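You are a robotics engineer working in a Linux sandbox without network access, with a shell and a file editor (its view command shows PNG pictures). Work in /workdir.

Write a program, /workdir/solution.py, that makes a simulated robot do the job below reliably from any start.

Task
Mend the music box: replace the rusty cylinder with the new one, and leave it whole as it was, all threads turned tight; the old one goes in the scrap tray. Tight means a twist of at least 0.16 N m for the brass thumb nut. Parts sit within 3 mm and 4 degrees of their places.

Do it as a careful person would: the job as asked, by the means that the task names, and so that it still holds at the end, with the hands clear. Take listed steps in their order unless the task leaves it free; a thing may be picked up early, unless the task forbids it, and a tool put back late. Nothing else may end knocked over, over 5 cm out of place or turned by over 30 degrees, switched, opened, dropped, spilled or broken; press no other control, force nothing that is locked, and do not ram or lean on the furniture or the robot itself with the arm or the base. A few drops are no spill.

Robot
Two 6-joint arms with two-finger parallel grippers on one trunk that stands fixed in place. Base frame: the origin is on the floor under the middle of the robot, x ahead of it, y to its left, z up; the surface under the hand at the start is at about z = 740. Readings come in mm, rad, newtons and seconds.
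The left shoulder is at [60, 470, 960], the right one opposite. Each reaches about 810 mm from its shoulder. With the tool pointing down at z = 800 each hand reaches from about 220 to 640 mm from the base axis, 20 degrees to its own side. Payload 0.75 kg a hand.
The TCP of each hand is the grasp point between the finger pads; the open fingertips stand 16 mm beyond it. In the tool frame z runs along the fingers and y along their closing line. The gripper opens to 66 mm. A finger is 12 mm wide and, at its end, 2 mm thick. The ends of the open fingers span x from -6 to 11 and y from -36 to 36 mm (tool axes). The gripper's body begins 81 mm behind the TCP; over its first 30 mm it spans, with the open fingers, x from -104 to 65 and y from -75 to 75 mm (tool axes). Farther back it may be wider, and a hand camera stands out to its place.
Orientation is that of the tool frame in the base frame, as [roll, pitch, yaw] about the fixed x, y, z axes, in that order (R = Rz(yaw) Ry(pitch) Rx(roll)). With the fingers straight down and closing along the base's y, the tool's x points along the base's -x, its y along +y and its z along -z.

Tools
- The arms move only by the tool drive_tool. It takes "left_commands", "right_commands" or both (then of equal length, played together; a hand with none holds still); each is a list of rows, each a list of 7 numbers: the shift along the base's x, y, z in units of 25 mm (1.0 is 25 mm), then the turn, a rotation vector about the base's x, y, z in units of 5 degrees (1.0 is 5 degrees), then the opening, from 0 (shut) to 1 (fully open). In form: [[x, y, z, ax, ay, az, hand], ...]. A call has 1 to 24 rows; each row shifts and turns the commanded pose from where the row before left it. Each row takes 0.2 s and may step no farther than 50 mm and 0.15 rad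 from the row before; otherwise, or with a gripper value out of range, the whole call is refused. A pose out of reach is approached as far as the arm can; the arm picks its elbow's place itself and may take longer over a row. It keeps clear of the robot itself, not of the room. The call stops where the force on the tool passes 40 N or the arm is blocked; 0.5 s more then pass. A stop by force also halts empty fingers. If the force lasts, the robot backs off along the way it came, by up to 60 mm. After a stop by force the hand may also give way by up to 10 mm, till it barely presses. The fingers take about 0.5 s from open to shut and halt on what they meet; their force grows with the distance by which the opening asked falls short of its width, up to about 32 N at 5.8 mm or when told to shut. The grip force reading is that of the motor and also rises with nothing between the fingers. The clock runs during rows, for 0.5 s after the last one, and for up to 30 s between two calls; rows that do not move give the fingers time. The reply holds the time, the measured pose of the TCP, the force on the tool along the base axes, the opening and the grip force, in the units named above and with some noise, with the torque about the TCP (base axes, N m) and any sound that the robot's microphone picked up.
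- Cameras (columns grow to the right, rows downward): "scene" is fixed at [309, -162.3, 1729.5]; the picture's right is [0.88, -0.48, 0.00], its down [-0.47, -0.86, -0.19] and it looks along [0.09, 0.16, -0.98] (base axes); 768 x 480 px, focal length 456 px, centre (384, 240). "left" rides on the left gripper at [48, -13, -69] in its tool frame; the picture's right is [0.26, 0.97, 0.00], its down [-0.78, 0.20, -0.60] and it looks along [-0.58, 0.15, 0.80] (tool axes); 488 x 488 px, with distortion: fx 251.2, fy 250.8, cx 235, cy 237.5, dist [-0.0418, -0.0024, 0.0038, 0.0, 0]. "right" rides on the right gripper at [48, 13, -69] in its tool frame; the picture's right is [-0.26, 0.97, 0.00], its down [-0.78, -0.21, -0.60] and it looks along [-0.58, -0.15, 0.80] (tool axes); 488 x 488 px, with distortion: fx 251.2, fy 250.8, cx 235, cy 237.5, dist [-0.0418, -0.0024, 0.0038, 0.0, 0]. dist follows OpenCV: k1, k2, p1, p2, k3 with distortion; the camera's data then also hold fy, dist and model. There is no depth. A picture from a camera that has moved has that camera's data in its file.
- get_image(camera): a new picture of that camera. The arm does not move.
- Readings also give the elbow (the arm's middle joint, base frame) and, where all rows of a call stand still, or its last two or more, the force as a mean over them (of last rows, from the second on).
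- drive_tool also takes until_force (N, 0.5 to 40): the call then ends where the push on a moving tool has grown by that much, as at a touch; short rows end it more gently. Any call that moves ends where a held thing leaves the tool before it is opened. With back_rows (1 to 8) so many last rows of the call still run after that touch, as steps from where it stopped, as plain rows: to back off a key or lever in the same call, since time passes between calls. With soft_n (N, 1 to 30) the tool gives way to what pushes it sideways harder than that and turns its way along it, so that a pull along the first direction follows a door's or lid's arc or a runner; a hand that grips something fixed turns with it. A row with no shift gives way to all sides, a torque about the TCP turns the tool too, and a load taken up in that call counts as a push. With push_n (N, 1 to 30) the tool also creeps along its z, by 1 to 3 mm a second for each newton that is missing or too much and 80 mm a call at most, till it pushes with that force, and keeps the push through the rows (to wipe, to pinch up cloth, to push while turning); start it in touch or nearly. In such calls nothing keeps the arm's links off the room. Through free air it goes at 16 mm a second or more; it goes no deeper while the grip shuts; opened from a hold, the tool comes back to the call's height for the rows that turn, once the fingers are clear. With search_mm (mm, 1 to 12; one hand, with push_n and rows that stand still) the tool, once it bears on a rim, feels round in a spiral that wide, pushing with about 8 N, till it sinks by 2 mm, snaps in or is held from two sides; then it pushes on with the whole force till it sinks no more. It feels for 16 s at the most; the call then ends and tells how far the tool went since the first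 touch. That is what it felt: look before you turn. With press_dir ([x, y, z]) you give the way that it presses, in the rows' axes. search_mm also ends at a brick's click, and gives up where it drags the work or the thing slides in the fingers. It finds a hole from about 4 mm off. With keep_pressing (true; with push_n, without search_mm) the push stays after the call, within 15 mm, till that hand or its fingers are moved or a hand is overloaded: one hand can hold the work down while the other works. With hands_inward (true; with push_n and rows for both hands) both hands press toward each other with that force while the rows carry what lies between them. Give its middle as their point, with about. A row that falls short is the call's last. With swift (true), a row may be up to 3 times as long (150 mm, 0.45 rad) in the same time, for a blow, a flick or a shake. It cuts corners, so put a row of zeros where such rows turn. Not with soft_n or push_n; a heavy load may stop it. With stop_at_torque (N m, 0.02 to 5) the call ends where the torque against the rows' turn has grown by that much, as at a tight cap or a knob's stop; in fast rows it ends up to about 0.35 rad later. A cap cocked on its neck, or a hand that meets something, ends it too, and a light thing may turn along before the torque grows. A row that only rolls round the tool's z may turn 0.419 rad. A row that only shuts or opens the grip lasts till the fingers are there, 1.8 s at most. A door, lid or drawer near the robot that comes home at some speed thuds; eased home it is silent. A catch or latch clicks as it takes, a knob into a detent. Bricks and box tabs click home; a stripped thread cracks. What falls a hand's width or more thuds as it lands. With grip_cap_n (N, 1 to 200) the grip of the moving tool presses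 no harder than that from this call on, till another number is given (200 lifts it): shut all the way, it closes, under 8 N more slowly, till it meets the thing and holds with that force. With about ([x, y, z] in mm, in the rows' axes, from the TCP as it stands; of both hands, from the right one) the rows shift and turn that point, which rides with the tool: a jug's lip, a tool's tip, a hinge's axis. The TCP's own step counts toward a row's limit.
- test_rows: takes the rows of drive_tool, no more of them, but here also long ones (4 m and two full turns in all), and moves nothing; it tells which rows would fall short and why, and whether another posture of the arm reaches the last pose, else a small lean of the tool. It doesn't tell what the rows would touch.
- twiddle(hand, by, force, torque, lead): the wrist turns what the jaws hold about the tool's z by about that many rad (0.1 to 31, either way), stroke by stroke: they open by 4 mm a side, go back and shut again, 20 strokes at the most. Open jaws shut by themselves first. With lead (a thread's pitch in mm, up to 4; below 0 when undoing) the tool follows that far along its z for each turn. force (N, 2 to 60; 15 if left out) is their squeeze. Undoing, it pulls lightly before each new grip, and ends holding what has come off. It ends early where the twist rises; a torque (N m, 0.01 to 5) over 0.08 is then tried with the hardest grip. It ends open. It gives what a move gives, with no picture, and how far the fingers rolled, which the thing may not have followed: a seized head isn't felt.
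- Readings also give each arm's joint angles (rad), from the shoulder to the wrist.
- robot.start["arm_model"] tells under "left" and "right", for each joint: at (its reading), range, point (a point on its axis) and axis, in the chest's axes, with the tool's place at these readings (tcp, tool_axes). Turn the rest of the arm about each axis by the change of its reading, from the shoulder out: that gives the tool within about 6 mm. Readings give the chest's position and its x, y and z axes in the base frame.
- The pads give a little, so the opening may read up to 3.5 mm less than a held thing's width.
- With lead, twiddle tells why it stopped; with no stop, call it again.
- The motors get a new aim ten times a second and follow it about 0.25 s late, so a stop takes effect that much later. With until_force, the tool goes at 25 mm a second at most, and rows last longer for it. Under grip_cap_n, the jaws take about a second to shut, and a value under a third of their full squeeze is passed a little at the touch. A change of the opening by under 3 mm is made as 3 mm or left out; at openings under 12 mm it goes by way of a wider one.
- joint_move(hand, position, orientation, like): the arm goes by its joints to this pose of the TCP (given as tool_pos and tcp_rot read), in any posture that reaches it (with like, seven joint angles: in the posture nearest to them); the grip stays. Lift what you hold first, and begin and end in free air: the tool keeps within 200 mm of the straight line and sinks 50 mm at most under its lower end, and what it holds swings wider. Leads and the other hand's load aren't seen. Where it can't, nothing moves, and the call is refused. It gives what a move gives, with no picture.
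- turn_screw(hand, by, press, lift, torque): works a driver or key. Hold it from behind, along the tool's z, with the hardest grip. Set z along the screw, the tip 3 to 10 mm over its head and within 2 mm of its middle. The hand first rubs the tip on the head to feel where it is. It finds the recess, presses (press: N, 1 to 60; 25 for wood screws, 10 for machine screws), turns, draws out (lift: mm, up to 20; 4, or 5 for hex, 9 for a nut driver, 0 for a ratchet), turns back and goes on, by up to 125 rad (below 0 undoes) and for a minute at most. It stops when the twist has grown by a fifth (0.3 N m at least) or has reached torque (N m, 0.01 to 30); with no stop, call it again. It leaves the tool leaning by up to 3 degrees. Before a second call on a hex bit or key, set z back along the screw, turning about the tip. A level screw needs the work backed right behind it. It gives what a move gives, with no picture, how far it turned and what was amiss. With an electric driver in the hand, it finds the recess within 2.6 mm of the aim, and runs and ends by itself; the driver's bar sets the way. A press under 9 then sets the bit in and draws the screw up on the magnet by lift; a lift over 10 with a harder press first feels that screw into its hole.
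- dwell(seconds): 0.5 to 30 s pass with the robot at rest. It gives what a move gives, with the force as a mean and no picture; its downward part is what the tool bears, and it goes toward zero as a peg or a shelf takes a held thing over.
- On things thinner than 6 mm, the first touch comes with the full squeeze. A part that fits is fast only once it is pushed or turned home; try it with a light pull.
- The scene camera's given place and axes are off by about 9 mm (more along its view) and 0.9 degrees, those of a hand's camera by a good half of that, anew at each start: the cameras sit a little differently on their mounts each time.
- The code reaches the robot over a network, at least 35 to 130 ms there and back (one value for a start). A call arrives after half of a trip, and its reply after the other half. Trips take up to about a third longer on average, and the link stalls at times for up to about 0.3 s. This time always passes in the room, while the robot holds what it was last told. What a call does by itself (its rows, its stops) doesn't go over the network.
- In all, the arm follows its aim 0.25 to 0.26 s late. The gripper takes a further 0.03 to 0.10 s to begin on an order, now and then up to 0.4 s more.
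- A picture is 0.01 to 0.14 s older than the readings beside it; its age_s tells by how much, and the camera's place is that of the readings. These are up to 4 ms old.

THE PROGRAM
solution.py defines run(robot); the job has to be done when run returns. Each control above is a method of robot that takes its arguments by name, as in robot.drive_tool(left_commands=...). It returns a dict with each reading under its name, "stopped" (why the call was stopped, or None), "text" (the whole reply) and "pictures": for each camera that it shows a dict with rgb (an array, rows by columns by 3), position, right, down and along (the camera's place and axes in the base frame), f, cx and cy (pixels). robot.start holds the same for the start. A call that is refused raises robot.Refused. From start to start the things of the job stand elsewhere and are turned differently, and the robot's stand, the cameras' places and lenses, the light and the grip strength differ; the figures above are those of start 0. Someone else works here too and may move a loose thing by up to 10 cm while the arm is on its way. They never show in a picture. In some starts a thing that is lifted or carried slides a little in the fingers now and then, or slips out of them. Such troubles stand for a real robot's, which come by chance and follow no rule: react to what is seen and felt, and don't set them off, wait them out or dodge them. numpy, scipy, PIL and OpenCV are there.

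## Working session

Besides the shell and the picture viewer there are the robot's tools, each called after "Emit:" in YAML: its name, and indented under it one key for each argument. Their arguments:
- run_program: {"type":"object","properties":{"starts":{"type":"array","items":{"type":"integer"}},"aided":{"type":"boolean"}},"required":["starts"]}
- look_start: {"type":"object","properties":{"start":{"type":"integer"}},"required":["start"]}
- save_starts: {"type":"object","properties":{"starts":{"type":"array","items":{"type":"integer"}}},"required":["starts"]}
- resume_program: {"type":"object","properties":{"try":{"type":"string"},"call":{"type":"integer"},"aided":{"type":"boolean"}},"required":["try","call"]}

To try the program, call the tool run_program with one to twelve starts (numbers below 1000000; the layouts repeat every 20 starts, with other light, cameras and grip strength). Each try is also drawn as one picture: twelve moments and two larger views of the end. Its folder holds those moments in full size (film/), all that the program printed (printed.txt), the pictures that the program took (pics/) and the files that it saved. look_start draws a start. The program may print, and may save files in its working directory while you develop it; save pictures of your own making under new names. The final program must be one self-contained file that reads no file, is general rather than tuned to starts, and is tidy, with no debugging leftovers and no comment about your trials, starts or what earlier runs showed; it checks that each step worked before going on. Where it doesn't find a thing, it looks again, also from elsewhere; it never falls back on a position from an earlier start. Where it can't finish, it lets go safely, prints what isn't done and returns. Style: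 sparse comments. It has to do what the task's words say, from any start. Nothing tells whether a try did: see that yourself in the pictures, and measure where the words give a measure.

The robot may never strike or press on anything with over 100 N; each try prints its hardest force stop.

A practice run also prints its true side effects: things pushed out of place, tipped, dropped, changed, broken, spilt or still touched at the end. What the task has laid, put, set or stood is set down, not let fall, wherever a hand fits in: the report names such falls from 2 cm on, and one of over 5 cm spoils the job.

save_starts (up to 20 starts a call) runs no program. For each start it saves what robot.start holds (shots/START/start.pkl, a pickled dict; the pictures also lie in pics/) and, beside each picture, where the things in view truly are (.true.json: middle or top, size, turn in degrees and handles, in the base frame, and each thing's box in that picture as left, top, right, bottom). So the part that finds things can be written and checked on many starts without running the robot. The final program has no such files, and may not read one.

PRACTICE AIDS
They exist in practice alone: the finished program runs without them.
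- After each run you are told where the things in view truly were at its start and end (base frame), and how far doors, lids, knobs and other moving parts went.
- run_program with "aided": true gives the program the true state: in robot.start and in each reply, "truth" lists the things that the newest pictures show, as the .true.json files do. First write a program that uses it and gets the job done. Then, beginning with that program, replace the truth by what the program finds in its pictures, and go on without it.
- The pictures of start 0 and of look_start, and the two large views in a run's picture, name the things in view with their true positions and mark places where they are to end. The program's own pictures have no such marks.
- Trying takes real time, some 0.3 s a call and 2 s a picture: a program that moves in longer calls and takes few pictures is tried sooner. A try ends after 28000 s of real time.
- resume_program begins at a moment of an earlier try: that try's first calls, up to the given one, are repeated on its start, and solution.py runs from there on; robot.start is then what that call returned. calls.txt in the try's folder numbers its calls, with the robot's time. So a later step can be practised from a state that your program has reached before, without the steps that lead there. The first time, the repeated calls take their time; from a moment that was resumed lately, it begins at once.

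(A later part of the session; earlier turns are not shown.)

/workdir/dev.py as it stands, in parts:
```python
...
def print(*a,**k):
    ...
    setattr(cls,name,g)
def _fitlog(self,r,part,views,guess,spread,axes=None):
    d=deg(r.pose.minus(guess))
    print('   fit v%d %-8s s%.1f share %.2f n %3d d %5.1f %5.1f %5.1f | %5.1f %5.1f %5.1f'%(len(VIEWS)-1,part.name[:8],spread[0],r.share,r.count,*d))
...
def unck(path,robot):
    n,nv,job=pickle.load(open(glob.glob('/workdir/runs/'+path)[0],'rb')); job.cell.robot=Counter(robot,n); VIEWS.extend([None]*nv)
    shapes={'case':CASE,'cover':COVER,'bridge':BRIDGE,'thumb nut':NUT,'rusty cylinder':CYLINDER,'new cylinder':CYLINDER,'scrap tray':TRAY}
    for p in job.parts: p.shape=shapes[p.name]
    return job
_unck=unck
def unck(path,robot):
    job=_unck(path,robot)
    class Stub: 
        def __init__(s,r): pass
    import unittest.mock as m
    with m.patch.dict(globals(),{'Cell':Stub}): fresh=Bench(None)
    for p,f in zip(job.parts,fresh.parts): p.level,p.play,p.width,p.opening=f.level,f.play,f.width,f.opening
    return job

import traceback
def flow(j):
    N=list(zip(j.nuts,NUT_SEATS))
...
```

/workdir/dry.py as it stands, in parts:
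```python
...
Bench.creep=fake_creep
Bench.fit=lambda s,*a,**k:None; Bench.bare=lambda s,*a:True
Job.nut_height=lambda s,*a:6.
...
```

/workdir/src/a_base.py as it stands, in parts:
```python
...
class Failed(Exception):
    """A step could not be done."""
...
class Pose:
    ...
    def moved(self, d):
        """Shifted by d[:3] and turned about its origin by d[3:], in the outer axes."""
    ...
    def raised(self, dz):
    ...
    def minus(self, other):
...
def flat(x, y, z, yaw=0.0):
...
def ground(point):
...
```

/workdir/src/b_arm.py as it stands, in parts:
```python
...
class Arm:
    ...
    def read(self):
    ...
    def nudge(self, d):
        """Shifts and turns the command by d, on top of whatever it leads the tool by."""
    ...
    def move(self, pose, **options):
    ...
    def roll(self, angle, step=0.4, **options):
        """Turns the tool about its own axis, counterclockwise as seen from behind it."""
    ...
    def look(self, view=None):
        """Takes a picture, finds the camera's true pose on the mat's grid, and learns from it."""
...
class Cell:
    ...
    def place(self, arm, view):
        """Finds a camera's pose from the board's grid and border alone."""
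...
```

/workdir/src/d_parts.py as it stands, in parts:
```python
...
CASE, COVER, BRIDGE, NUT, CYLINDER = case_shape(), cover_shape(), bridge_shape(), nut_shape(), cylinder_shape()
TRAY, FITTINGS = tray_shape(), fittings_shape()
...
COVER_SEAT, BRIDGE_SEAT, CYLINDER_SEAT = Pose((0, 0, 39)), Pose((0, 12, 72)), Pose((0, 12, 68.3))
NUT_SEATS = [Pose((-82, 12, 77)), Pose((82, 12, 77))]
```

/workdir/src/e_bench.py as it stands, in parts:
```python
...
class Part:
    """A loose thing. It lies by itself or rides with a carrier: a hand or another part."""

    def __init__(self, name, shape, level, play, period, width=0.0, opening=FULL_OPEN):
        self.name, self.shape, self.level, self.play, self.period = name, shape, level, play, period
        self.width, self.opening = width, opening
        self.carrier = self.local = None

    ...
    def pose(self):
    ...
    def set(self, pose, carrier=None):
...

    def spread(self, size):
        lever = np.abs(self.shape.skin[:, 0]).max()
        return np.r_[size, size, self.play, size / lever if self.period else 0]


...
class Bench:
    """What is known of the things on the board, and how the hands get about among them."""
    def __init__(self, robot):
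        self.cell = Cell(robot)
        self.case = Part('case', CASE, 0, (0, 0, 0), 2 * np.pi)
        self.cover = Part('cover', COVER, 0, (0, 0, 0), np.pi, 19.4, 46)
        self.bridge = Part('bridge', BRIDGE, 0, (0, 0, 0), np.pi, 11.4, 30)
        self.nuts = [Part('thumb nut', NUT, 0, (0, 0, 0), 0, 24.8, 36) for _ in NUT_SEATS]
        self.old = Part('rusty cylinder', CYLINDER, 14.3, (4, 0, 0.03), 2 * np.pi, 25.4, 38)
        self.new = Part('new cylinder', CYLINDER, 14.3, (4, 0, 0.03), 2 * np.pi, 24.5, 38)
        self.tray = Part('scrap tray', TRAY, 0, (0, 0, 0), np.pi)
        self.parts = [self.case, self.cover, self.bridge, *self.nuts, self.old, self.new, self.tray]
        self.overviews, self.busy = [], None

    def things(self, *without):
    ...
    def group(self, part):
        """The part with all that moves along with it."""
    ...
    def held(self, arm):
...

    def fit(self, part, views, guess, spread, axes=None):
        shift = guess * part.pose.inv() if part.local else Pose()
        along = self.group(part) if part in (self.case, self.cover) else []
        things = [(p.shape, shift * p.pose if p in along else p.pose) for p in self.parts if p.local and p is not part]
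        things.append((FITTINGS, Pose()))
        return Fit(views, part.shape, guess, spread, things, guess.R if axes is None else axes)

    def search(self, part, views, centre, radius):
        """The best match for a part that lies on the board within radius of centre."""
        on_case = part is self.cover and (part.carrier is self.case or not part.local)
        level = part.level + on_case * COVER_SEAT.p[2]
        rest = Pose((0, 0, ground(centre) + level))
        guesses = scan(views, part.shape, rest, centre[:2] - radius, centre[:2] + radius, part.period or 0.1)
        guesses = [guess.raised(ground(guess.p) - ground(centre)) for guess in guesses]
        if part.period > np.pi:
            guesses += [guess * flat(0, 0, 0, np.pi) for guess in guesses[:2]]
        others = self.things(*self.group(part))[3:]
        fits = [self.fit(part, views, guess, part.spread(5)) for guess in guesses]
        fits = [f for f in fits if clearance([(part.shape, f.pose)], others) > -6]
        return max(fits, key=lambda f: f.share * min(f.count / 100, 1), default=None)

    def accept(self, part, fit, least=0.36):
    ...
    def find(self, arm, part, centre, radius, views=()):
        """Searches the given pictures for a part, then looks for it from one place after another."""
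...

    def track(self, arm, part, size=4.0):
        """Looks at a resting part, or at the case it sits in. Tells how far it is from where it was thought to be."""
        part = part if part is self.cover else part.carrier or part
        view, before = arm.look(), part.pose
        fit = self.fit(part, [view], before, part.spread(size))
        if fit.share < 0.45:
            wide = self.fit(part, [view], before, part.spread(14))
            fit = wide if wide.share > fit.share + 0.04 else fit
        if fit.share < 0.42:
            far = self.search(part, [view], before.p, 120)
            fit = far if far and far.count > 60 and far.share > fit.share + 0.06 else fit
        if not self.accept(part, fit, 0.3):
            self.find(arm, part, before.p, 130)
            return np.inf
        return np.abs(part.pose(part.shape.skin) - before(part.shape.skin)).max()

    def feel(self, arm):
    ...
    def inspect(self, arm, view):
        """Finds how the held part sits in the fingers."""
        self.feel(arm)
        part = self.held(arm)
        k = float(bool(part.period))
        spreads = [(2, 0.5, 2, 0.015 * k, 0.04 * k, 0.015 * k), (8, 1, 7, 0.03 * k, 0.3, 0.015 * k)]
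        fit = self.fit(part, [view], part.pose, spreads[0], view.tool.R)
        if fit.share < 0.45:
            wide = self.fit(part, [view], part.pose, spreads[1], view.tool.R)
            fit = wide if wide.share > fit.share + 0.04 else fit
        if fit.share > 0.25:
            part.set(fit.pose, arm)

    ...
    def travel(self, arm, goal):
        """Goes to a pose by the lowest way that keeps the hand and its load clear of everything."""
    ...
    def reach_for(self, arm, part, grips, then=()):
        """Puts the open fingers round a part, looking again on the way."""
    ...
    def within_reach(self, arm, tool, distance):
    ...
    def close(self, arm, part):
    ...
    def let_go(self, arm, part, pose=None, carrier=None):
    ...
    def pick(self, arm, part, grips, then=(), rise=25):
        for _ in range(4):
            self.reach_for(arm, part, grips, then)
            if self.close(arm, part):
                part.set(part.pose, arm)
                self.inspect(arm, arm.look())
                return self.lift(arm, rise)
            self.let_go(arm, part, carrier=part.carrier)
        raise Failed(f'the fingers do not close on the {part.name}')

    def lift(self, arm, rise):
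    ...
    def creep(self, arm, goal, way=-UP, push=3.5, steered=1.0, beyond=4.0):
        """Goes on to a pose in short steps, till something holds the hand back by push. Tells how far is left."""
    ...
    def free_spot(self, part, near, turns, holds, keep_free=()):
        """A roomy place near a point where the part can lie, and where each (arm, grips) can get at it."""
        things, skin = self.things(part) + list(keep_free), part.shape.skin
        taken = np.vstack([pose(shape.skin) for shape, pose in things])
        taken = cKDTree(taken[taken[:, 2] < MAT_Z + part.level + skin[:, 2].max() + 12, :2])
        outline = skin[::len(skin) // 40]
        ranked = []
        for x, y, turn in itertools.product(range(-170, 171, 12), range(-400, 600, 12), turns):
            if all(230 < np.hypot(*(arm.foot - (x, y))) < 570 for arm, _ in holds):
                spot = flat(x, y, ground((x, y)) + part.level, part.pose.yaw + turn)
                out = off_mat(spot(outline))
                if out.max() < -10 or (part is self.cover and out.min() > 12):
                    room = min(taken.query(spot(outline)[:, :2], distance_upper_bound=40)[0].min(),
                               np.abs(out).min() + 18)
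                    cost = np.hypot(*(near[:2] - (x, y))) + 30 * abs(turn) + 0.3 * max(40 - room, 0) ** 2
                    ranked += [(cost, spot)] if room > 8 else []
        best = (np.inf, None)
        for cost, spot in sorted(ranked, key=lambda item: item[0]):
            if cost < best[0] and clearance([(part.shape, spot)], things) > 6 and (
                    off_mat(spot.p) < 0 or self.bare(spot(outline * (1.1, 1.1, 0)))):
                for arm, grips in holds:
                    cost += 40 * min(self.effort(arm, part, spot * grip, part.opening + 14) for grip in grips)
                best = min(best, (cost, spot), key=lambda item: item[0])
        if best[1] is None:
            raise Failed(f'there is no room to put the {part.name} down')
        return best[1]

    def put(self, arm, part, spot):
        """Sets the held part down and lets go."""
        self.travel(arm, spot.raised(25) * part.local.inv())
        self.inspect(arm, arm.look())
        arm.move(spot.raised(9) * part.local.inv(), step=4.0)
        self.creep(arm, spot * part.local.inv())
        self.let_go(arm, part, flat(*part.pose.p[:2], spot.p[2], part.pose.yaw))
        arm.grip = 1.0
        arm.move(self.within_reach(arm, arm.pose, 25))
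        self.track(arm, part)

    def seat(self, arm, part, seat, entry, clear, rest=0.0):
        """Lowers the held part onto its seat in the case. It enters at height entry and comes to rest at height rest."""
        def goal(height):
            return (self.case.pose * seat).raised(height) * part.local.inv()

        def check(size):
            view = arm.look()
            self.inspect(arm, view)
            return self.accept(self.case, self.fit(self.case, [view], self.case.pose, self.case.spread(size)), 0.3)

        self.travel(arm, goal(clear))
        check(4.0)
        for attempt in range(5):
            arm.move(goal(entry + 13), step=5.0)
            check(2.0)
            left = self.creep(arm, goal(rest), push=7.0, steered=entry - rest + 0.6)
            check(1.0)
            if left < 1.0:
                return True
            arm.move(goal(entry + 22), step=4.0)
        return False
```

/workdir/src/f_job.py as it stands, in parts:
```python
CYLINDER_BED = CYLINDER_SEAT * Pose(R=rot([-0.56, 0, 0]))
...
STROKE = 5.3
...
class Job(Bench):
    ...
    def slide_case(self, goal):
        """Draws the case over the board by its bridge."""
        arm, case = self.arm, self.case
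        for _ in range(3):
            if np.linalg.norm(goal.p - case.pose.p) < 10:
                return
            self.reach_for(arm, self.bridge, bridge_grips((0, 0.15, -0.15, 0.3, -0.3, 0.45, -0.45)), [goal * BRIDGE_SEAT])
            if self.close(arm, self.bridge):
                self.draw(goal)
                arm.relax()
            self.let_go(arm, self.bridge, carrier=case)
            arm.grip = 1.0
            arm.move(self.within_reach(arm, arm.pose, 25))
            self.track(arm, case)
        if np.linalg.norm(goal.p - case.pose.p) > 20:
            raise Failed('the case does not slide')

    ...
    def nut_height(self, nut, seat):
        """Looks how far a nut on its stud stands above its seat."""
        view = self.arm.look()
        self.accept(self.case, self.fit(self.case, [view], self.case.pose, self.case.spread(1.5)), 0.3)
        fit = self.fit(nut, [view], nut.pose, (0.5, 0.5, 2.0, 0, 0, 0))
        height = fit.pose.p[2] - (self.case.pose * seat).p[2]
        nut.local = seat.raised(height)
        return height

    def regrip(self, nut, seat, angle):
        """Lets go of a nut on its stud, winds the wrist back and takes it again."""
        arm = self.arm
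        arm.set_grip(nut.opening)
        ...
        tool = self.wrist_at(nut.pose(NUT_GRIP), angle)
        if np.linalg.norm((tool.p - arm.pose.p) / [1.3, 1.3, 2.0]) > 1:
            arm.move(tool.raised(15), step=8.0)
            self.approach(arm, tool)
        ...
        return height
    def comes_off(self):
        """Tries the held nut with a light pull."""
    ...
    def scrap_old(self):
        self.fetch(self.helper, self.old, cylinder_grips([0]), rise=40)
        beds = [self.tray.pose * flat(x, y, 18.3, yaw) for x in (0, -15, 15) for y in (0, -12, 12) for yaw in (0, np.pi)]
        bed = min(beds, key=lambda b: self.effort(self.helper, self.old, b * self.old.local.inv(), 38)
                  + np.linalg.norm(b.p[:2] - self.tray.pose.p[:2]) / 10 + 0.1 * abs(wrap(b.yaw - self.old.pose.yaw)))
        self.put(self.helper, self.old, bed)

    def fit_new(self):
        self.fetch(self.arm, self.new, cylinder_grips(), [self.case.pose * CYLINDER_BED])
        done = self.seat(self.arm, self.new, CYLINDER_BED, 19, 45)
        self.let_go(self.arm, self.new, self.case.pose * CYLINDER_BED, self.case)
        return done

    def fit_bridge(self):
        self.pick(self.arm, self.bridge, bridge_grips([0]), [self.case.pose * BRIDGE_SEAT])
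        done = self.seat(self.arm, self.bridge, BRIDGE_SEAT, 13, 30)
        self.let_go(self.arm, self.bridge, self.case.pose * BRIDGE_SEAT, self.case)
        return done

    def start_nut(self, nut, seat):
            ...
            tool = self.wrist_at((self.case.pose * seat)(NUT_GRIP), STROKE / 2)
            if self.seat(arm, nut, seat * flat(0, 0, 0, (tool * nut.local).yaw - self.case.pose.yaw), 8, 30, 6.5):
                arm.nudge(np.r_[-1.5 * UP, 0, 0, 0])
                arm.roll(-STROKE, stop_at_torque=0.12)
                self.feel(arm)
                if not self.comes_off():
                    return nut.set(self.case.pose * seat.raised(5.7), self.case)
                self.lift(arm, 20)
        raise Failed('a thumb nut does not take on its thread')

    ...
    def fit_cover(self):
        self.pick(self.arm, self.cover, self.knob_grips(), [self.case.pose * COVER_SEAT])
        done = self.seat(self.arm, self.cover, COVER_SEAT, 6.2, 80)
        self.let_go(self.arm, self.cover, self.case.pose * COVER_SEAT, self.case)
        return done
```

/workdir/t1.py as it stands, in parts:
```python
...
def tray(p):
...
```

```bash
cd /workdir; python3 - <<'E'
s=open('src/e_bench.py').read()
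def rep(a,b,n=1):
    global s
    assert s.count(a)>=1,a
    s=s.replace(a,b)
rep('''    def __init__(self, name, shape, level, play, period, width=0.0, opening=FULL_OPEN):
        self.name, self.shape, self.level, self.play, self.period = name, shape, level, play, period
        self.width, self.opening = width, opening
''','''    def __init__(self, name, shape, period, width=0.0, opening=FULL_OPEN, rest=Pose(), loose=(1, 0, 1, 0, 1, 0)):
        """period: the yaw after which it looks the same; loose: how it can shift and turn between the pads."""
        self.name, self.shape, self.period, self.rest = name, shape, period, rest
        self.width, self.opening, self.loose = width, opening, np.array(loose)
        self.lever = np.abs(shape.skin[:, 0]).max()
''')
rep('''    def spread(self, size):
        lever = np.abs(self.shape.skin[:, 0]).max()
        return np.r_[size, size, self.play, size / lever if self.period else 0]
''','''    def spread(self, size, play=0.0):
        """Freedom to shift by size on its support, and by play off it."""
        return np.r_[size, size, play, np.array([play * (self.shape is not CYLINDER), play, size * bool(self.period)]) / self.lever]

    def apart(self, a, b):
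        return np.linalg.norm(a(self.shape.skin) - b(self.shape.skin), axis=1).max()
''')
rep('''        self.case = Part('case', CASE, 0, (0, 0, 0), 2 * np.pi)
        self.cover = Part('cover', COVER, 0, (0, 0, 0), np.pi, 19.4, 46)
        self.bridge = Part('bridge', BRIDGE, 0, (0, 0, 0), np.pi, 11.4, 30)
        self.nuts = [Part('thumb nut', NUT, 0, (0, 0, 0), 0, 24.8, 36) for _ in NUT_SEATS]
        self.old = Part('rusty cylinder', CYLINDER, 14.3, (4, 0, 0.03), 2 * np.pi, 25.4, 38)
        self.new = Part('new cylinder', CYLINDER, 14.3, (4, 0, 0.03), 2 * np.pi, 24.5, 38)
        self.tray = Part('scrap tray', TRAY, 0, (0, 0, 0), np.pi)
''','''        self.case = Part('case', CASE, 2 * np.pi)
        self.cover = Part('cover', COVER, np.pi, 20.0, 46, loose=(1, 0, 1, 1, 1, 1))
        self.bridge = Part('bridge', BRIDGE, np.pi, 11.4, 30)
        self.nuts = [Part('thumb nut', NUT, 0, 24.8, 36) for _ in NUT_SEATS]
        self.old, self.new = [Part(f'{age} cylinder', CYLINDER, 2 * np.pi, 25.4, 38, LYING) for age in ('rusty', 'new')]
        self.tray = Part('scrap tray', TRAY, np.pi)
''')
rep('''    def fit(self, part, views, guess, spread, axes=None):''','''    def fit(self, part, views, guess, spread, frame=None):''')
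rep('''things, guess.R if axes is None else axes)''','''things, frame)''')
rep('''        level = part.level + on_case * COVER_SEAT.p[2]
        rest = Pose((0, 0, ground(centre) + level))
''','''        rest = part.rest.raised(ground(centre) + on_case * COVER_SEAT.p[2])
''')
rep('''        others = self.things(*self.group(part))[3:]
''','''        if part is self.new:
            guesses += [flat(x, -230, MAT_Z + 21, yaw) for x in (-80, -20) for yaw in (-np.pi / 2, np.pi / 2)]
        others = self.things(*self.group(part))[3:]
''')
rep('''        fit = self.fit(part, [view], before, part.spread(size))
''','''        fit = self.fit(part, [view], before, part.spread(size)).temper(part.spread(0.4))
''')
rep('''    def track(self, arm, part, size=4.0):''','''    def track(self, arm, part, size=4.0, view=None):''')
rep('''        view, before = arm.look(), part.pose
''','''        view, before = view or arm.look(), part.pose
''')
rep('''        if fit.share < 0.45:
            wide = self.fit(part, [view], before, part.spread(14))
            fit = wide if wide.share > fit.share + 0.04 else fit
        if fit.share < 0.42:
''','''        if fit.share < 0.4:
            wide = self.fit(part, [view], before, part.spread(14))
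            fit = wide if wide.share > fit.share + 0.06 else fit
        if fit.share < 0.33:
''')
rep('''        if not self.accept(part, fit, 0.3):
            self.find(arm, part, before.p, 130)
            return np.inf
        return np.abs(part.pose(part.shape.skin) - before(part.shape.skin)).max()
''','''        if not self.accept(part, fit, 0.3):
            self.find(arm, part, before.p, 130)
            return np.inf
        return part.apart(part.pose, before)
''')
rep('''        k = float(bool(part.period))
        spreads = [(2, 0.5, 2, 0.015 * k, 0.04 * k, 0.015 * k), (8, 1, 7, 0.03 * k, 0.3, 0.015 * k)]
        fit = self.fit(part, [view], part.pose, spreads[0], view.tool.R)
        if fit.share < 0.45:
            wide = self.fit(part, [view], part.pose, spreads[1], view.tool.R)
            fit = wide if wide.share > fit.share + 0.04 else fit
''','''        fit = self.fit(part, [view], part.pose, part.loose * (2, 0, 3, 0.02, 0.05, 0.05), view.tool)
        fit.temper((0.6, 0, 0.6, 0.005, 0.008, 0.008))
        if fit.share < 0.45:
            wide = self.fit(part, [view], part.pose, part.loose * (8, 0, 8, 0.05, 0.3, 0.15), view.tool)
            fit = wide if wide.share > fit.share + 0.05 else fit
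''')
rep('''                arm.grip = 1.0
                self.travel(arm, tool)''','''                arm.grip = 0.0 if self.held(arm) else 1.0
                self.travel(arm, tool)''')
rep('''            self.reach_for(arm, part, grips, then)
            if self.close(arm, part):
                part.set(part.pose, arm)
''','''            grip = self.reach_for(arm, part, grips, then)
            if self.close(arm, part):
                off = (arm.pose.inv() * part.pose * grip).minus(Pose())
                part.set(arm.pose * Pose().moved(off * part.loose) * grip.inv(), arm)
''')
rep("taken[:, 2] < MAT_Z + part.level + skin[:, 2].max() + 12","taken[:, 2] < MAT_Z + part.rest(skin)[:, 2].max() + 12")
rep("spot = flat(x, y, ground((x, y)) + part.level, part.pose.yaw + turn)","spot = flat(x, y, ground((x, y)), part.pose.yaw + turn) * part.rest")
rep('''        self.let_go(arm, part, flat(*part.pose.p[:2], spot.p[2], part.pose.yaw))
''','''        self.let_go(arm, part, spot.moved(part.pose.minus(spot) * (1, 1, 0, 0, 0, 1)))
''')
s=s[:s.index("    def seat(")]+'''    def seat(self, arm, part, seat, entry, clear, rest=0.0):
        """Lowers the held part onto its seat in the case. It enters at height entry and comes to rest at height rest."""
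        def goal(height, trial=(0, 0, 0)):
            return (self.case.pose * flat(*trial[:2], 0) * seat * flat(0, 0, 0, trial[2] / part.lever)).raised(height) * part.local.inv()

        def check(size):
            view = arm.look()
            self.inspect(arm, view)
            return self.track(arm, self.case, size, view) < 6

        for trial in np.array([(0, 0, 0), (0, 0, 0), (0, 1, 0), (0, -1, 0), (1, 0, 0), (-1, 0, 0), (0, 0, 1), (0, 0, -1)]) * 1.1:
            if np.linalg.norm((goal(0).p - arm.pose.p)[:2]) > 8:
                self.travel(arm, goal(clear))
                if not check(4.0):
                    continue
            arm.move(goal(entry + 13, trial), step=5.0)
            if check(2.0):
                left = self.creep(arm, goal(rest, trial), push=7.0, steered=entry - rest + 0.6)
                if left < 0.75 + (entry - rest) / 6:
                    return
                self.lift(arm, entry + 22 - rest - left)
        raise Failed(f'the {part.name} does not go into its place')

    def install(self, arm, part, seat, entry, clear):
        """Seats the held part and lets go. Tells whether it is then seen to lie in its place."""
        self.seat(arm, part, seat, entry, clear)
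        self.let_go(arm, part, self.case.pose * seat, self.case)
        arm.grip = 1.0
        arm.move(self.within_reach(arm, arm.pose, 25))
        view = arm.look()
        self.accept(self.case, self.fit(self.case, [view], self.case.pose, self.case.spread(2)).temper(self.case.spread(0.4)))
        fit = self.fit(part, [view], part.pose, part.spread(3, 4)).temper(part.spread(0.5, 0.3))
        print('! installed', part.name, 'off %.1f share %.2f chi %.0f' % (part.apart(fit.pose, part.pose), fit.share, fit.chi))
        if fit.share > 0.3 and part.apart(fit.pose, part.pose) < 3.0:
            return True
        part.set(fit.pose, self.case)
        return False
'''
open('src/e_bench.py','w').write(s)

s=open('src/d_parts.py').read()
s+="LYING = Pose((0, 0, 14.0), rot([0, 0.023, 0]))\n"
open('src/d_parts.py','w').write(s)

s=open('src/f_job.py').read()
rep('''            if np.linalg.norm(goal.p - case.pose.p) < 10:
                return
''','''            if np.linalg.norm(goal.p - case.pose.p) < 18:
                return
''')
rep("if np.linalg.norm(goal.p - case.pose.p) > 20:","if np.linalg.norm(goal.p - case.pose.p) > 30:")
rep('''        view = self.arm.look()
        self.accept(self.case, self.fit(self.case, [view], self.case.pose, self.case.spread(1.5)), 0.3)
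        fit = self.fit(nut, [view], nut.pose, (0.5, 0.5, 2.0, 0, 0, 0))
''','''        self.track(self.arm, self.case, 1.5)
        fit = self.fit(nut, [self.arm.view], nut.pose, (0.5, 0.5, 2.0, 0, 0, 0))
''')
rep('''        if np.linalg.norm((tool.p - arm.pose.p) / [1.3, 1.3, 2.0]) > 1:
''','''        if np.linalg.norm(tool.p - arm.pose.p) > 12:
            self.reach_for(arm, nut, [(0, nut.pose.inv() * tool)])
        elif np.linalg.norm((tool.p - arm.pose.p) / [1.3, 1.3, 2.0]) > 1:
''')
rep('''        beds = [self.tray.pose * flat(x, y, 18.3, yaw) for''','''        self.travel(self.helper, self.within_reach(self.helper, self.tray_spot() * self.old.local.inv(), 70))
        self.track(self.helper, self.tray)
        self.put(self.helper, self.old, self.tray_spot())

    def tray_spot(self):
        beds = [self.tray.pose * flat(x, y, 5.0, yaw) * LYING for''')
rep('''        bed = min(beds, key''','''        return min(beds, key''')
rep('''        self.put(self.helper, self.old, bed)
''','')
rep('''        done = self.seat(self.arm, self.new, CYLINDER_BED, 19, 45)
        self.let_go(self.arm, self.new, self.case.pose * CYLINDER_BED, self.case)
        return done
''','''        return self.install(self.arm, self.new, CYLINDER_BED, 19, 45)
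''')
rep('''        done = self.seat(self.arm, self.bridge, BRIDGE_SEAT, 13, 30)
        self.let_go(self.arm, self.bridge, self.case.pose * BRIDGE_SEAT, self.case)
        return done
''','''        return self.install(self.arm, self.bridge, BRIDGE_SEAT, 13, 30)
''')
rep('''        done = self.seat(self.arm, self.cover, COVER_SEAT, 6.2, 80)
        self.let_go(self.arm, self.cover, self.case.pose * COVER_SEAT, self.case)
        return done
''','''        return self.install(self.arm, self.cover, COVER_SEAT, 6.2, 80)
''')
rep('''            if self.seat(arm, nut, seat * flat(0, 0, 0, (tool * nut.local).yaw - self.case.pose.yaw), 8, 30, 6.5):
                arm.nudge(np.r_[-1.5 * UP, 0, 0, 0])
                arm.roll(-STROKE, stop_at_torque=0.12)
                self.feel(arm)
                if not self.comes_off():
                    return nut.set(self.case.pose * seat.raised(5.7), self.case)
                self.lift(arm, 20)
''','''            self.seat(arm, nut, seat * flat(0, 0, 0, (tool * nut.local).yaw - self.case.pose.yaw), 8, 30, 6.5)
            arm.nudge(np.r_[-1.5 * UP, 0, 0, 0])
            arm.roll(-STROKE, stop_at_torque=0.12)
            self.feel(arm)
            if not self.comes_off():
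                return nut.set(self.case.pose * seat.raised(5.7), self.case)
            self.lift(arm, 20)
''')
open('src/f_job.py','w').write(s)

s=open('dev.py').read()
rep('''def _fitlog(self,r,part,views,guess,spread,axes=None):
''','''def _fitlog(self,r,part,views,guess,spread,frame=None):
''')
s=s[:s.index("_unck=unck")]+s[s.index("import traceback"):]
rep("    for p in job.parts: p.shape=shapes[p.name]\n","""    import unittest.mock as m
    with m.patch.dict(globals(),{'Cell':lambda r:None}): fresh=Job(None)
    for p,f in zip(job.parts,fresh.parts):
        for k,x in f.__dict__.items():
            if k not in ('carrier','local'): setattr(p,k,x)
    for k,x in fresh.__dict__.items(): job.__dict__.setdefault(k,x)
""")
open('dev.py','w').write(s)
s=open('dry.py').read()
rep("Bench.fit=lambda s,*a,**k:None;","""class FF:
    share=1;count=0;chi=0
    def __init__(s,p): s.pose=p
    def temper(s,*a): return s
Bench.fit=lambda s,part,v,g,*a,**k:FF(g);""")
open('dry.py','w').write(s)
E
python3 dry.py 4 9; grep -n "fit v.*case     s[124]" runs/029*/log.txt runs/028*/printed.txt | awk '{print $7}' | sort -n | head -20 | tr '\n' ' '
```

```text
4 ok shift [0. 0.] 18s
9 ok shift [-64. 144.] 18s
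0.15 0.15 0.19 0.33 0.35 0.35 0.36 0.38 0.38 0.39 0.39 0.39 0.39 0.40 0.41 0.41 0.43 0.43 0.43 0.43 
```

Emit:
run_program:
  starts: [203,204,205,206,207,208,209,210]
  aided: true

```text
start 203: the program ran to its end; ended at 1166 s after 1002 calls; force stops 0; side effects: none; picture: runs/030_start203/film.png
truly, at the start (base frame, mm): walnut music box case middle [434.0, 101.0, 788.0], turned -52.0 degrees; new cylinder middle [332.0, -156.0, 767.0], turned -89.0 degrees; steel bridge middle [437.0, 117.0, 830.0], turned -52.0 degrees; glazed cover middle [428.0, 109.0, 832.0], turned -52.0 degrees; brass thumb nut middle [386.0, 181.0, 836.0], turned -52.0 degrees; brass thumb nut middle [488.0, 52.0, 836.0], turned -52.0 degrees; rusty cylinder middle [437.0, 117.0, 815.0], turned -52.0 degrees; scrap tray top [498.0, -174.0, 750.0], turned -89.0 degrees; scrap tray middle [498.0, -174.0, 759.0], turned -89.0 degrees; blue craft board middle [407.0, 85.0, 755.0], turned -89.0 degrees; music box leaflet middle [734.0, 65.0, 873.0], turned -87.0 degrees
truly, at the end (base frame, mm): walnut music box case middle [435.0, 101.0, 788.0], turned -52.0 degrees; new cylinder middle [438.0, 116.0, 815.0], turned -51.0 degrees; steel bridge middle [438.0, 116.0, 830.0], turned -51.0 degrees; glazed cover middle [429.0, 109.0, 832.0], turned -52.0 degrees; brass thumb nut middle [387.0, 181.0, 836.0], turned 160.0 degrees; brass thumb nut middle [489.0, 53.0, 836.0], turned 158.0 degrees; rusty cylinder middle [494.0, -175.0, 765.0], turned -88.0 degrees; scrap tray top [498.0, -174.0, 750.0], turned -89.0 degrees; scrap tray middle [498.0, -174.0, 759.0], turned -89.0 degrees; blue craft board middle [407.0, 85.0, 755.0], turned -89.0 degrees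; keepsake box middle [595.0, -500.0, 764.0], turned -90.0 degrees
done 1002 1166.4

start 204: the program ran to its end; ended at 1077 s after 874 calls; force stops 0; side effects: none; picture: runs/030_start204/film.png
truly, at the start (base frame, mm): walnut music box case middle [446.0, 239.0, 788.0], turned -47.0 degrees; new cylinder middle [345.0, -46.0, 760.0], turned 13.0 degrees; steel bridge middle [447.0, 255.0, 830.0], turned -47.0 degrees; glazed cover middle [438.0, 246.0, 832.0], turned -47.0 degrees; brass thumb nut middle [392.0, 315.0, 836.0], turned -47.0 degrees; brass thumb nut middle [503.0, 194.0, 836.0], turned -47.0 degrees; rusty cylinder middle [447.0, 255.0, 815.0], turned -47.0 degrees; scrap tray top [480.0, -95.0, 750.0], turned -91.0 degrees; scrap tray middle [480.0, -95.0, 759.0], turned -91.0 degrees; blue craft board middle [401.0, 169.0, 755.0], turned -91.0 degrees; music box leaflet middle [755.0, 167.0, 873.0], turned -97.0 degrees
truly, at the end (base frame, mm): walnut music box case middle [445.0, 238.0, 788.0], turned -47.0 degrees; new cylinder middle [447.0, 254.0, 815.0], turned -47.0 degrees; steel bridge middle [447.0, 254.0, 830.0], turned -48.0 degrees; glazed cover middle [438.0, 246.0, 832.0], turned -47.0 degrees; brass thumb nut middle [392.0, 315.0, 836.0], turned 169.0 degrees; brass thumb nut middle [503.0, 194.0, 836.0], turned 165.0 degrees; rusty cylinder middle [480.0, -93.0, 765.0], turned -91.0 degrees; scrap tray top [480.0, -95.0, 750.0], turned -91.0 degrees; blue craft board middle [402.0, 169.0, 755.0], turned -91.0 degrees; scrap tray middle [480.0, -95.0, 759.0], turned -91.0 degrees; keepsake box middle [595.0, -450.0, 764.0], turned -90.0 degrees
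done 874 1077.3

start 205: the program ran to its end; ended at 633 s after 519 calls; force stops 0; side effects: none; picture: runs/030_start205/film.png
truly, at the start (base frame, mm): walnut music box case middle [395.0, 128.0, 788.0], turned -85.0 degrees; new cylinder middle [319.0, -145.0, 760.0], turned 133.0 degrees; steel bridge middle [406.0, 139.0, 830.0], turned -85.0 degrees; glazed cover middle [394.0, 138.0, 832.0], turned -85.0 degrees; brass thumb nut middle [400.0, 221.0, 836.0], turned -85.0 degrees; brass thumb nut middle [413.0, 58.0, 836.0], turned -85.0 degrees; rusty cylinder middle [406.0, 139.0, 815.0], turned -85.0 degrees; scrap tray top [449.0, -162.0, 750.0], turned -88.0 degrees; blue craft board middle [353.0, 96.0, 755.0], turned -88.0 degrees; scrap tray middle [449.0, -162.0, 759.0], turned -88.0 degrees; music box leaflet middle [692.0, 96.0, 873.0], turned -86.0 degrees
truly, at the end (base frame, mm): walnut music box case middle [394.0, 129.0, 788.0], turned -85.0 degrees; new cylinder middle [406.0, 139.0, 815.0], turned -85.0 degrees; steel bridge middle [406.0, 140.0, 830.0], turned -85.0 degrees; glazed cover middle [351.0, 610.0, 787.0], turned 6.0 degrees; brass thumb nut middle [389.0, 316.0, 757.0], turned -159.0 degrees; brass thumb nut middle [450.0, 314.0, 759.0], turned 179.0 degrees; rusty cylinder middle [457.0, -161.0, 764.0], turned 93.0 degrees; scrap tray top [450.0, -162.0, 750.0], turned -88.0 degrees; blue craft board middle [353.0, 96.0, 755.0], turned -88.0 degrees; scrap tray middle [450.0, -162.0, 759.0], turned -88.0 degrees; music box leaflet middle [692.0, 96.0, 873.0], turned -86.0 degrees; keepsake box middle [545.0, -500.0, 764.0], turned -90.0 degrees
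FAILED in on0 Slipped(<dev.Part object at 0x7f4f87e2d6e0>) thumb nut call 517

start 206: the program ran to its end; ended at 862 s after 740 calls; force stops 0; side effects: none; picture: runs/030_start206/film.png
truly, at the start (base frame, mm): walnut music box case middle [451.0, 112.0, 788.0], turned -45.0 degrees; new cylinder middle [348.0, -296.0, 760.0], turned -22.0 degrees; steel bridge middle [453.0, 128.0, 830.0], turned -45.0 degrees; glazed cover middle [444.0, 120.0, 832.0], turned -45.0 degrees; brass thumb nut middle [395.0, 187.0, 836.0], turned -45.0 degrees; brass thumb nut middle [510.0, 70.0, 836.0], turned -45.0 degrees; rusty cylinder middle [453.0, 128.0, 815.0], turned -45.0 degrees; scrap tray top [488.0, -310.0, 750.0], turned -91.0 degrees; blue craft board middle [410.0, -46.0, 755.0], turned -91.0 degrees; scrap tray middle [488.0, -310.0, 759.0], turned -91.0 degrees; music box leaflet middle [748.0, 40.0, 873.0], turned -92.0 degrees
truly, at the end (base frame, mm): walnut music box case middle [404.0, 148.0, 788.0], turned -44.0 degrees; new cylinder middle [404.0, 164.0, 815.0], turned -44.0 degrees; steel bridge middle [405.0, 163.0, 830.0], turned -45.0 degrees; glazed cover middle [444.0, 467.0, 787.0], turned 1.0 degrees; brass thumb nut middle [346.0, 221.0, 836.0], turned -172.0 degrees; brass thumb nut middle [514.0, 184.0, 759.0], turned -138.0 degrees; rusty cylinder middle [487.0, -312.0, 765.0], turned -91.0 degrees; scrap tray top [488.0, -310.0, 750.0], turned -91.0 degrees; scrap tray middle [488.0, -310.0, 759.0], turned -91.0 degrees; blue craft board middle [409.0, -46.0, 755.0], turned -91.0 degrees; napkin middle [799.0, 586.0, 765.0], its own corners [[829.0, 677.0, 742.0], [777.0, 619.0, 750.0], [818.0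, 468.0, 740.0], [869.0, 494.0, 788.0]], 18% lying open
FAILED in on1 Failed('the thumb nut is not to be found')  call 738

start 207: the program ran to its end; ended at 1152 s after 952 calls; force stops 0; side effects: none; picture: runs/030_start207/film.png
truly, at the start (base frame, mm): walnut music box case middle [425.0, 127.0, 788.0], turned -119.0 degrees; new cylinder middle [349.0, -260.0, 760.0], turned 134.0 degrees; steel bridge middle [440.0, 130.0, 830.0], turned -119.0 degrees; glazed cover middle [430.0, 136.0, 832.0], turned -119.0 degrees; brass thumb nut middle [480.0, 202.0, 836.0], turned -119.0 degrees; brass thumb nut middle [401.0, 58.0, 836.0], turned -119.0 degrees; rusty cylinder middle [440.0, 130.0, 815.0], turned -119.0 degrees; scrap tray top [491.0, -281.0, 750.0], turned -91.0 degrees; blue craft board middle [411.0, -17.0, 755.0], turned -91.0 degrees; scrap tray middle [491.0, -281.0, 759.0], turned -91.0 degrees
truly, at the end (base frame, mm): walnut music box case middle [427.0, 128.0, 788.0], turned -119.0 degrees; new cylinder middle [443.0, 131.0, 815.0], turned -119.0 degrees; steel bridge middle [442.0, 131.0, 830.0], turned -119.0 degrees; glazed cover middle [432.0, 137.0, 832.0], turned -119.0 degrees; brass thumb nut middle [482.0, 203.0, 836.0], turned 92.0 degrees; brass thumb nut middle [403.0, 59.0, 836.0], turned 94.0 degrees; rusty cylinder middle [490.0, -285.0, 765.0], turned -91.0 degrees; scrap tray top [492.0, -282.0, 750.0], turned -91.0 degrees; scrap tray middle [492.0, -282.0, 759.0], turned -91.0 degrees; blue craft board middle [412.0, -18.0, 755.0], turned -91.0 degrees
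done 952 1152.4

start 208: the program ran to its end; ended at 1139 s after 965 calls; force stops 0; side effects: none; picture: runs/030_start208/film.png
truly, at the start (base frame, mm): walnut music box case middle [444.0, 50.0, 788.0], turned -49.0 degrees; new cylinder middle [350.0, -207.0, 760.0], turned 157.0 degrees; steel bridge middle [447.0, 66.0, 830.0], turned -49.0 degrees; glazed cover middle [438.0, 58.0, 832.0], turned -49.0 degrees; brass thumb nut middle [394.0, 128.0, 836.0], turned -49.0 degrees; brass thumb nut middle [500.0, 3.0, 836.0], turned -49.0 degrees; rusty cylinder middle [447.0, 66.0, 815.0], turned -49.0 degrees; scrap tray top [499.0, -247.0, 750.0], turned -90.0 degrees; scrap tray middle [499.0, -247.0, 759.0], turned -90.0 degrees; blue craft board middle [415.0, 15.0, 755.0], turned -90.0 degrees; music box leaflet middle [763.0, 40.0, 873.0], turned -97.0 degrees
truly, at the end (base frame, mm): walnut music box case middle [445.0, 51.0, 788.0], turned -49.0 degrees; new cylinder middle [447.0, 67.0, 815.0], turned -49.0 degrees; steel bridge middle [448.0, 66.0, 830.0], turned -49.0 degrees; glazed cover middle [438.0, 59.0, 832.0], turned -49.0 degrees; brass thumb nut middle [394.0, 129.0, 836.0], turned -178.0 degrees; brass thumb nut middle [501.0, 5.0, 836.0], turned -175.0 degrees; rusty cylinder middle [496.0, -246.0, 765.0], turned -91.0 degrees; scrap tray top [499.0, -247.0, 750.0], turned -90.0 degrees; scrap tray middle [499.0, -247.0, 759.0], turned -90.0 degrees; blue craft board middle [415.0, 15.0, 755.0], turned -90.0 degrees
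done 965 1138.7

start 209: the program ran to its end; ended at 1183 s after 990 calls; force stops 0; side effects: none; picture: runs/030_start209/film.png
truly, at the start (base frame, mm): walnut music box case middle [452.0, 23.0, 788.0], turned -106.0 degrees; new cylinder middle [339.0, -237.0, 760.0], turned 46.0 degrees; steel bridge middle [467.0, 30.0, 830.0], turned -106.0 degrees; glazed cover middle [455.0, 33.0, 832.0], turned -106.0 degrees; brass thumb nut middle [490.0, 108.0, 836.0], turned -106.0 degrees; brass thumb nut middle [444.0, -49.0, 836.0], turned -106.0 degrees; rusty cylinder middle [467.0, 30.0, 815.0], turned -106.0 degrees; scrap tray top [478.0, -259.0, 750.0], turned -90.0 degrees; scrap tray middle [478.0, -259.0, 759.0], turned -90.0 degrees; blue craft board middle [392.0, 3.0, 755.0], turned -90.0 degrees; music box leaflet middle [712.0, -5.0, 873.0], turned -86.0 degrees
truly, at the end (base frame, mm): walnut music box case middle [453.0, 22.0, 788.0], turned -106.0 degrees; new cylinder middle [468.0, 29.0, 815.0], turned -106.0 degrees; steel bridge middle [468.0, 28.0, 830.0], turned -106.0 degrees; glazed cover middle [457.0, 31.0, 832.0], turned -106.0 degrees; brass thumb nut middle [491.0, 107.0, 836.0], turned 106.0 degrees; brass thumb nut middle [445.0, -50.0, 836.0], turned 127.0 degrees; rusty cylinder middle [476.0, -258.0, 765.0], turned -90.0 degrees; scrap tray top [478.0, -259.0, 750.0], turned -90.0 degrees; scrap tray middle [478.0, -259.0, 759.0], turned -90.0 degrees; blue craft board middle [393.0, 3.0, 755.0], turned -90.0 degrees
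done 990 1182.5

start 210: the program ran to its end; ended at 1101 s after 926 calls; force stops 0; side effects: none; picture: runs/030_start210/film.png
truly, at the start (base frame, mm): walnut music box case middle [398.0, 159.0, 788.0], turned -90.0 degrees; new cylinder middle [356.0, -232.0, 760.0], turned -18.0 degrees; steel bridge middle [410.0, 170.0, 830.0], turned -90.0 degrees; glazed cover middle [398.0, 170.0, 832.0], turned -90.0 degrees; brass thumb nut middle [410.0, 252.0, 836.0], turned -90.0 degrees; brass thumb nut middle [410.0, 88.0, 836.0], turned -90.0 degrees; rusty cylinder middle [410.0, 170.0, 815.0], turned -90.0 degrees; scrap tray top [491.0, -241.0, 750.0], turned -91.0 degrees; blue craft board middle [411.0, 23.0, 755.0], turned -91.0 degrees; scrap tray middle [491.0, -241.0, 759.0], turned -91.0 degrees; music box leaflet middle [758.0, 62.0, 873.0], turned -79.0 degrees
truly, at the end (base frame, mm): walnut music box case middle [398.0, 159.0, 788.0], turned -90.0 degrees; new cylinder middle [410.0, 170.0, 815.0], turned -90.0 degrees; steel bridge middle [410.0, 170.0, 830.0], turned -90.0 degrees; glazed cover middle [397.0, 171.0, 832.0], turned -90.0 degrees; brass thumb nut middle [409.0, 252.0, 836.0], turned 139.0 degrees; brass thumb nut middle [410.0, 88.0, 836.0], turned 118.0 degrees; rusty cylinder middle [498.0, -239.0, 765.0], turned -92.0 degrees; scrap tray top [492.0, -241.0, 750.0], turned -91.0 degrees; scrap tray middle [492.0, -241.0, 759.0], turned -91.0 degrees; blue craft board middle [412.0, 23.0, 755.0], turned -91.0 degrees
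done 926 1101.0
```

```bash
cd /workdir; python3 digest.py 030 | grep -vE "^(end|survey [0-9]+ FIND FIND FIND$|[a-z0-9]+ [0-9]+ R( R)?$|slid [0-9]+ $|back [0-9]+ $|$)" | sed -E 's/( h[-0-9.]+)+ / h.. /g; s/! installed/!/; s/share //' | cut -c1-260
```

```text
===== 030_start203
scrap 448 R [v51 rusty cy s4 0.13 4 3 0 0 -0 1] [v51 rusty cy s14 0.29 -12 -16 -0 0 -0 2] R
new 529 R R ! new cylinder off 0.8 0.56 chi 3
bridge2 570 R [v74 bridge s3 0.54 0 -0 -3 -2 -1 -0] ! bridge off 0.2 0.54 chi 2
on0 740 R h.. tw0.2 0.23 0.27 g30.9
on1 922 R h.. tw0.19 0.19 0.29 g31.0
cover 1001 R ! cover off 0.5 0.67 chi 1
===== 030_start204
nut0 156 R [v19 thumb nu s8 0.40 -0 0 1 2 2 0]
nut1 296 R [v31 thumb nu s2 0.33 -0 1 -2 3 2 0] [v31 thumb nu s8 0.33 -2 3 -3 7 4 0]
scrap 399 R [v42 rusty cy s4 0.16 -2 2 -0 0 0 -2] [v42 rusty cy s14 0.47 -8 9 -0 -0 -0 2] R [v46 scrap tr s4 0.60 2 -2 0 0 0 -0]
new 450 R ! new cylinder off 0.5 0.53 chi 1
bridge2 493 R [v60 bridge s3 0.55 0 -0 -3 -1 -2 -0] ! bridge off 0.6 0.55 chi 4
on0 633 R h.. tw0.18 0.22 0.23 g33.0
on1 834 R h.. tw0.08 -0.02 0.1 g33.2 h.. tw0. 0.22 0.27 g33.0
cover 873 R ! cover off 0.3 0.70 chi 0
===== 030_start205
open 53 R left-2.1
nut0 159 R left-2.1
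scrap 371 R [v41 rusty cy s4 0.15 1 3 -0 0 -0 -0] [v41 rusty cy s14 0.36 3 16 -0 -0 0 2] R [v42 rusty cy s4 0.50 2 -1 0 -0 0 0] [v45 scrap tr s4 0.83 1 -2 0 0 0 -0] [v47 rusty cy s4 0.58 8 -0 0 -0 0 1]
new 455 R [v50 new cyli s2 0.29 -0 0 0 -0 -0 -0] [v50 new cyli s8 0.29 -0 0 0 -0 -0 -0] R [v56 new cyli s2 0.48 -2 1 -2 1 0 -1] ! new cylinder off 0.7 0.59 chi 3
bridge2 501 R [v64 bridge s3 0.57 1 -1 -3 -2 0 -0] ! bridge off 0.9 0.57 chi 6
fail 517 R STOP c517 in row 7 (left hand): the held thing left the tool; the commanded pos FAILED in on0 Slipped(<dev.Part object at 0x7f4f87e2d6e0>) thumb nut call 517
===== 030_start206
slid 87 R [v10 case s4 0.51 -2 2 0 0 0 1]
nut0 200 R [v28 thumb nu s8 0.39 -2 5 -1 10 4 0]
nut1 356 R left-1.8 [v40 thumb nu s2 0.36 -2 4 -4 3 1 0] [v40 thumb nu s8 0.36 -2 4 -4 3 1 0]
scrap 453 R [v51 rusty cy s4 0.49 -8 -0 0 0 -0 1] R
new 533 R [v59 new cyli s2 0.30 -0 -0 0 0 -0 -0] [v59 new cyli s14 0.30 -0 -0 0 0 -0 -0] R ! new cylinder off 0.4 0.53 chi 1
bridge2 575 R [v74 bridge s3 0.59 1 -0 -2 -1 -1 -0] ! bridge off 0.6 0.59 chi 2
on0 719 R h.. tw0.14 0.23 0.22 g33.0
fail 738 R [v89 thumb nu s2 0.09 -3 -1 0 0 0 0] [v89 thumb nu s14 0.06 -9 -1 0 0 0 0] FIND FAILED in on1 Failed('the thumb nut is not to be found')  call 738
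===== 030_start207
nut1 332 R [v46 thumb nu s2 0.44 1 -2 1 -0 -0 0]
bridge 365 R [v50 bridge s2 0.44 0 1 -2 0 -0 0] [v50 bridge s8 0.45 0 1 -2 0 -0 0]
scrap 429 R [v57 rusty cy s4 0.50 -6 -3 -0 0 -0 1] R [v61 scrap tr s4 0.78 1 2 0 0 0 -0]
new 512 R R ! new cylinder off 0.4 0.44 chi 1
bridge2 552 R [v80 bridge s3 0.57 0 -2 -3 -1 1 -0] ! bridge off 1.1 0.57 chi 7
on0 716 R h.. tw0.2 0.23 0.26 g32.7
on1 866 R [v96 thumb nu s2 0.48 -1 1 -1 3 2 -0] h.. tw0.17 0.22 0.27 g32.9
cover 951 R [v124 cover s2 0.59 -1 1 -6 1 1 1] ! cover off 0.3 0.69 chi 1
===== 030_start208
nut0 206 R [v32 thumb nu s2 0.33 -1 2 -3 2 1 -0] [v32 thumb nu s8 0.41 -2 6 -5 7 2 -0] left-4.5 [v33 thumb nu s4 0.55 2 -5 0 0 0 0]
nut1 328 R left-3.5 [v44 thumb nu s2 0.36 -1 2 -3 2 0 -0] [v44 thumb nu s8 0.41 -1 5 -5 5 1 -0]
scrap 426 R [v55 rusty cy s4 0.18 -0 0 -0 -0 -0 3] [v55 rusty cy s14 0.47 -12 1 -0 -0 -0 1] R
new 510 R R left-1.8 ! new cylinder off 0.4 0.50 chi 1
bridge2 552 R ! bridge off 0.4 0.57 chi 2
on0 689 R h.. tw0.12 0.21 0.26 g29.8
on1 863 R h.. tw0.13 0.24 0.27 g29.4
cover 964 R [v125 case s2 0.30 0 -0 0 0 0 -0] [v125 case s14 0.30 0 -0 0 0 0 -0] FIND ! cover off 0.4 0.70 chi 1
===== 030_start209
scrap 446 R [v67 rusty cy s4 0.49 -1 7 -0 -0 -0 1] R
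new 524 R [v74 new cyli s4 0.23 2 -3 0 -0 -0 -4] [v74 new cyli s14 0.23 2 -3 0 -0 -0 -5] [v79 new cyli s4 0.21 -0 4 0 -0 0 -0] [v79 new cyli s14 0.49 1 13 0 -0 0 -1] R ! new cylinder off 0.2 0.55 chi 1
bridge2 566 R [v91 bridge s3 0.52 0 -0 -3 -2 1 -0] ! bridge off 0.5 0.52 chi 3
on0 724 R h.. tw0.16 0.23 0.31 g32.7
on1 881 R h.. tw0.01 0.19 0.25 g32.4
cover 989 R ! cover off 1.2 0.66 chi 5
===== 030_start210
nut0 174 R left-2.1 [v18 thumb nu s2 0.41 -2 3 -3 3 2 -0] [v18 thumb nu s8 0.44 -2 3 -4 4 2 -0]
nut1 309 R left-1.9 [v30 thumb nu s2 0.38 -1 2 -3 2 1 0] [v30 thumb nu s8 0.38 -1 2 -3 2 1 0]
scrap 408 R [v41 rusty cy s4 0.22 5 -0 -0 0 -0 0] [v41 rusty cy s14 0.46 13 0 -0 -0 0 -2] R [v47 rusty cy s4 0.58 7 -0 -0 -0 0 -1]
new 485 R [v50 new cyli s2 0.36 1 -0 -1 1 3 -0] [v50 new cyli s8 0.36 1 -0 -1 1 3 -0] [v51 new cyli s2 0.35 0 0 -1 3 0 0] [v51 new cyli s8 0.35 0 0 -1 3 0 0] R ! new cylinder off 0.2 0.53 chi 0
bridge2 541 R left12.3 [v65 bridge s3 0.57 0 -0 -3 -2 0 -0] ! bridge off 0.4 0.57 chi 2
on0 696 R h.. tw0.15 0.23 0.23 g33.2
on1 885 R h.. tw0.14 0.19 0.29 g33.1
cover 925 R ! cover off 1.0 0.65 chi 4
```

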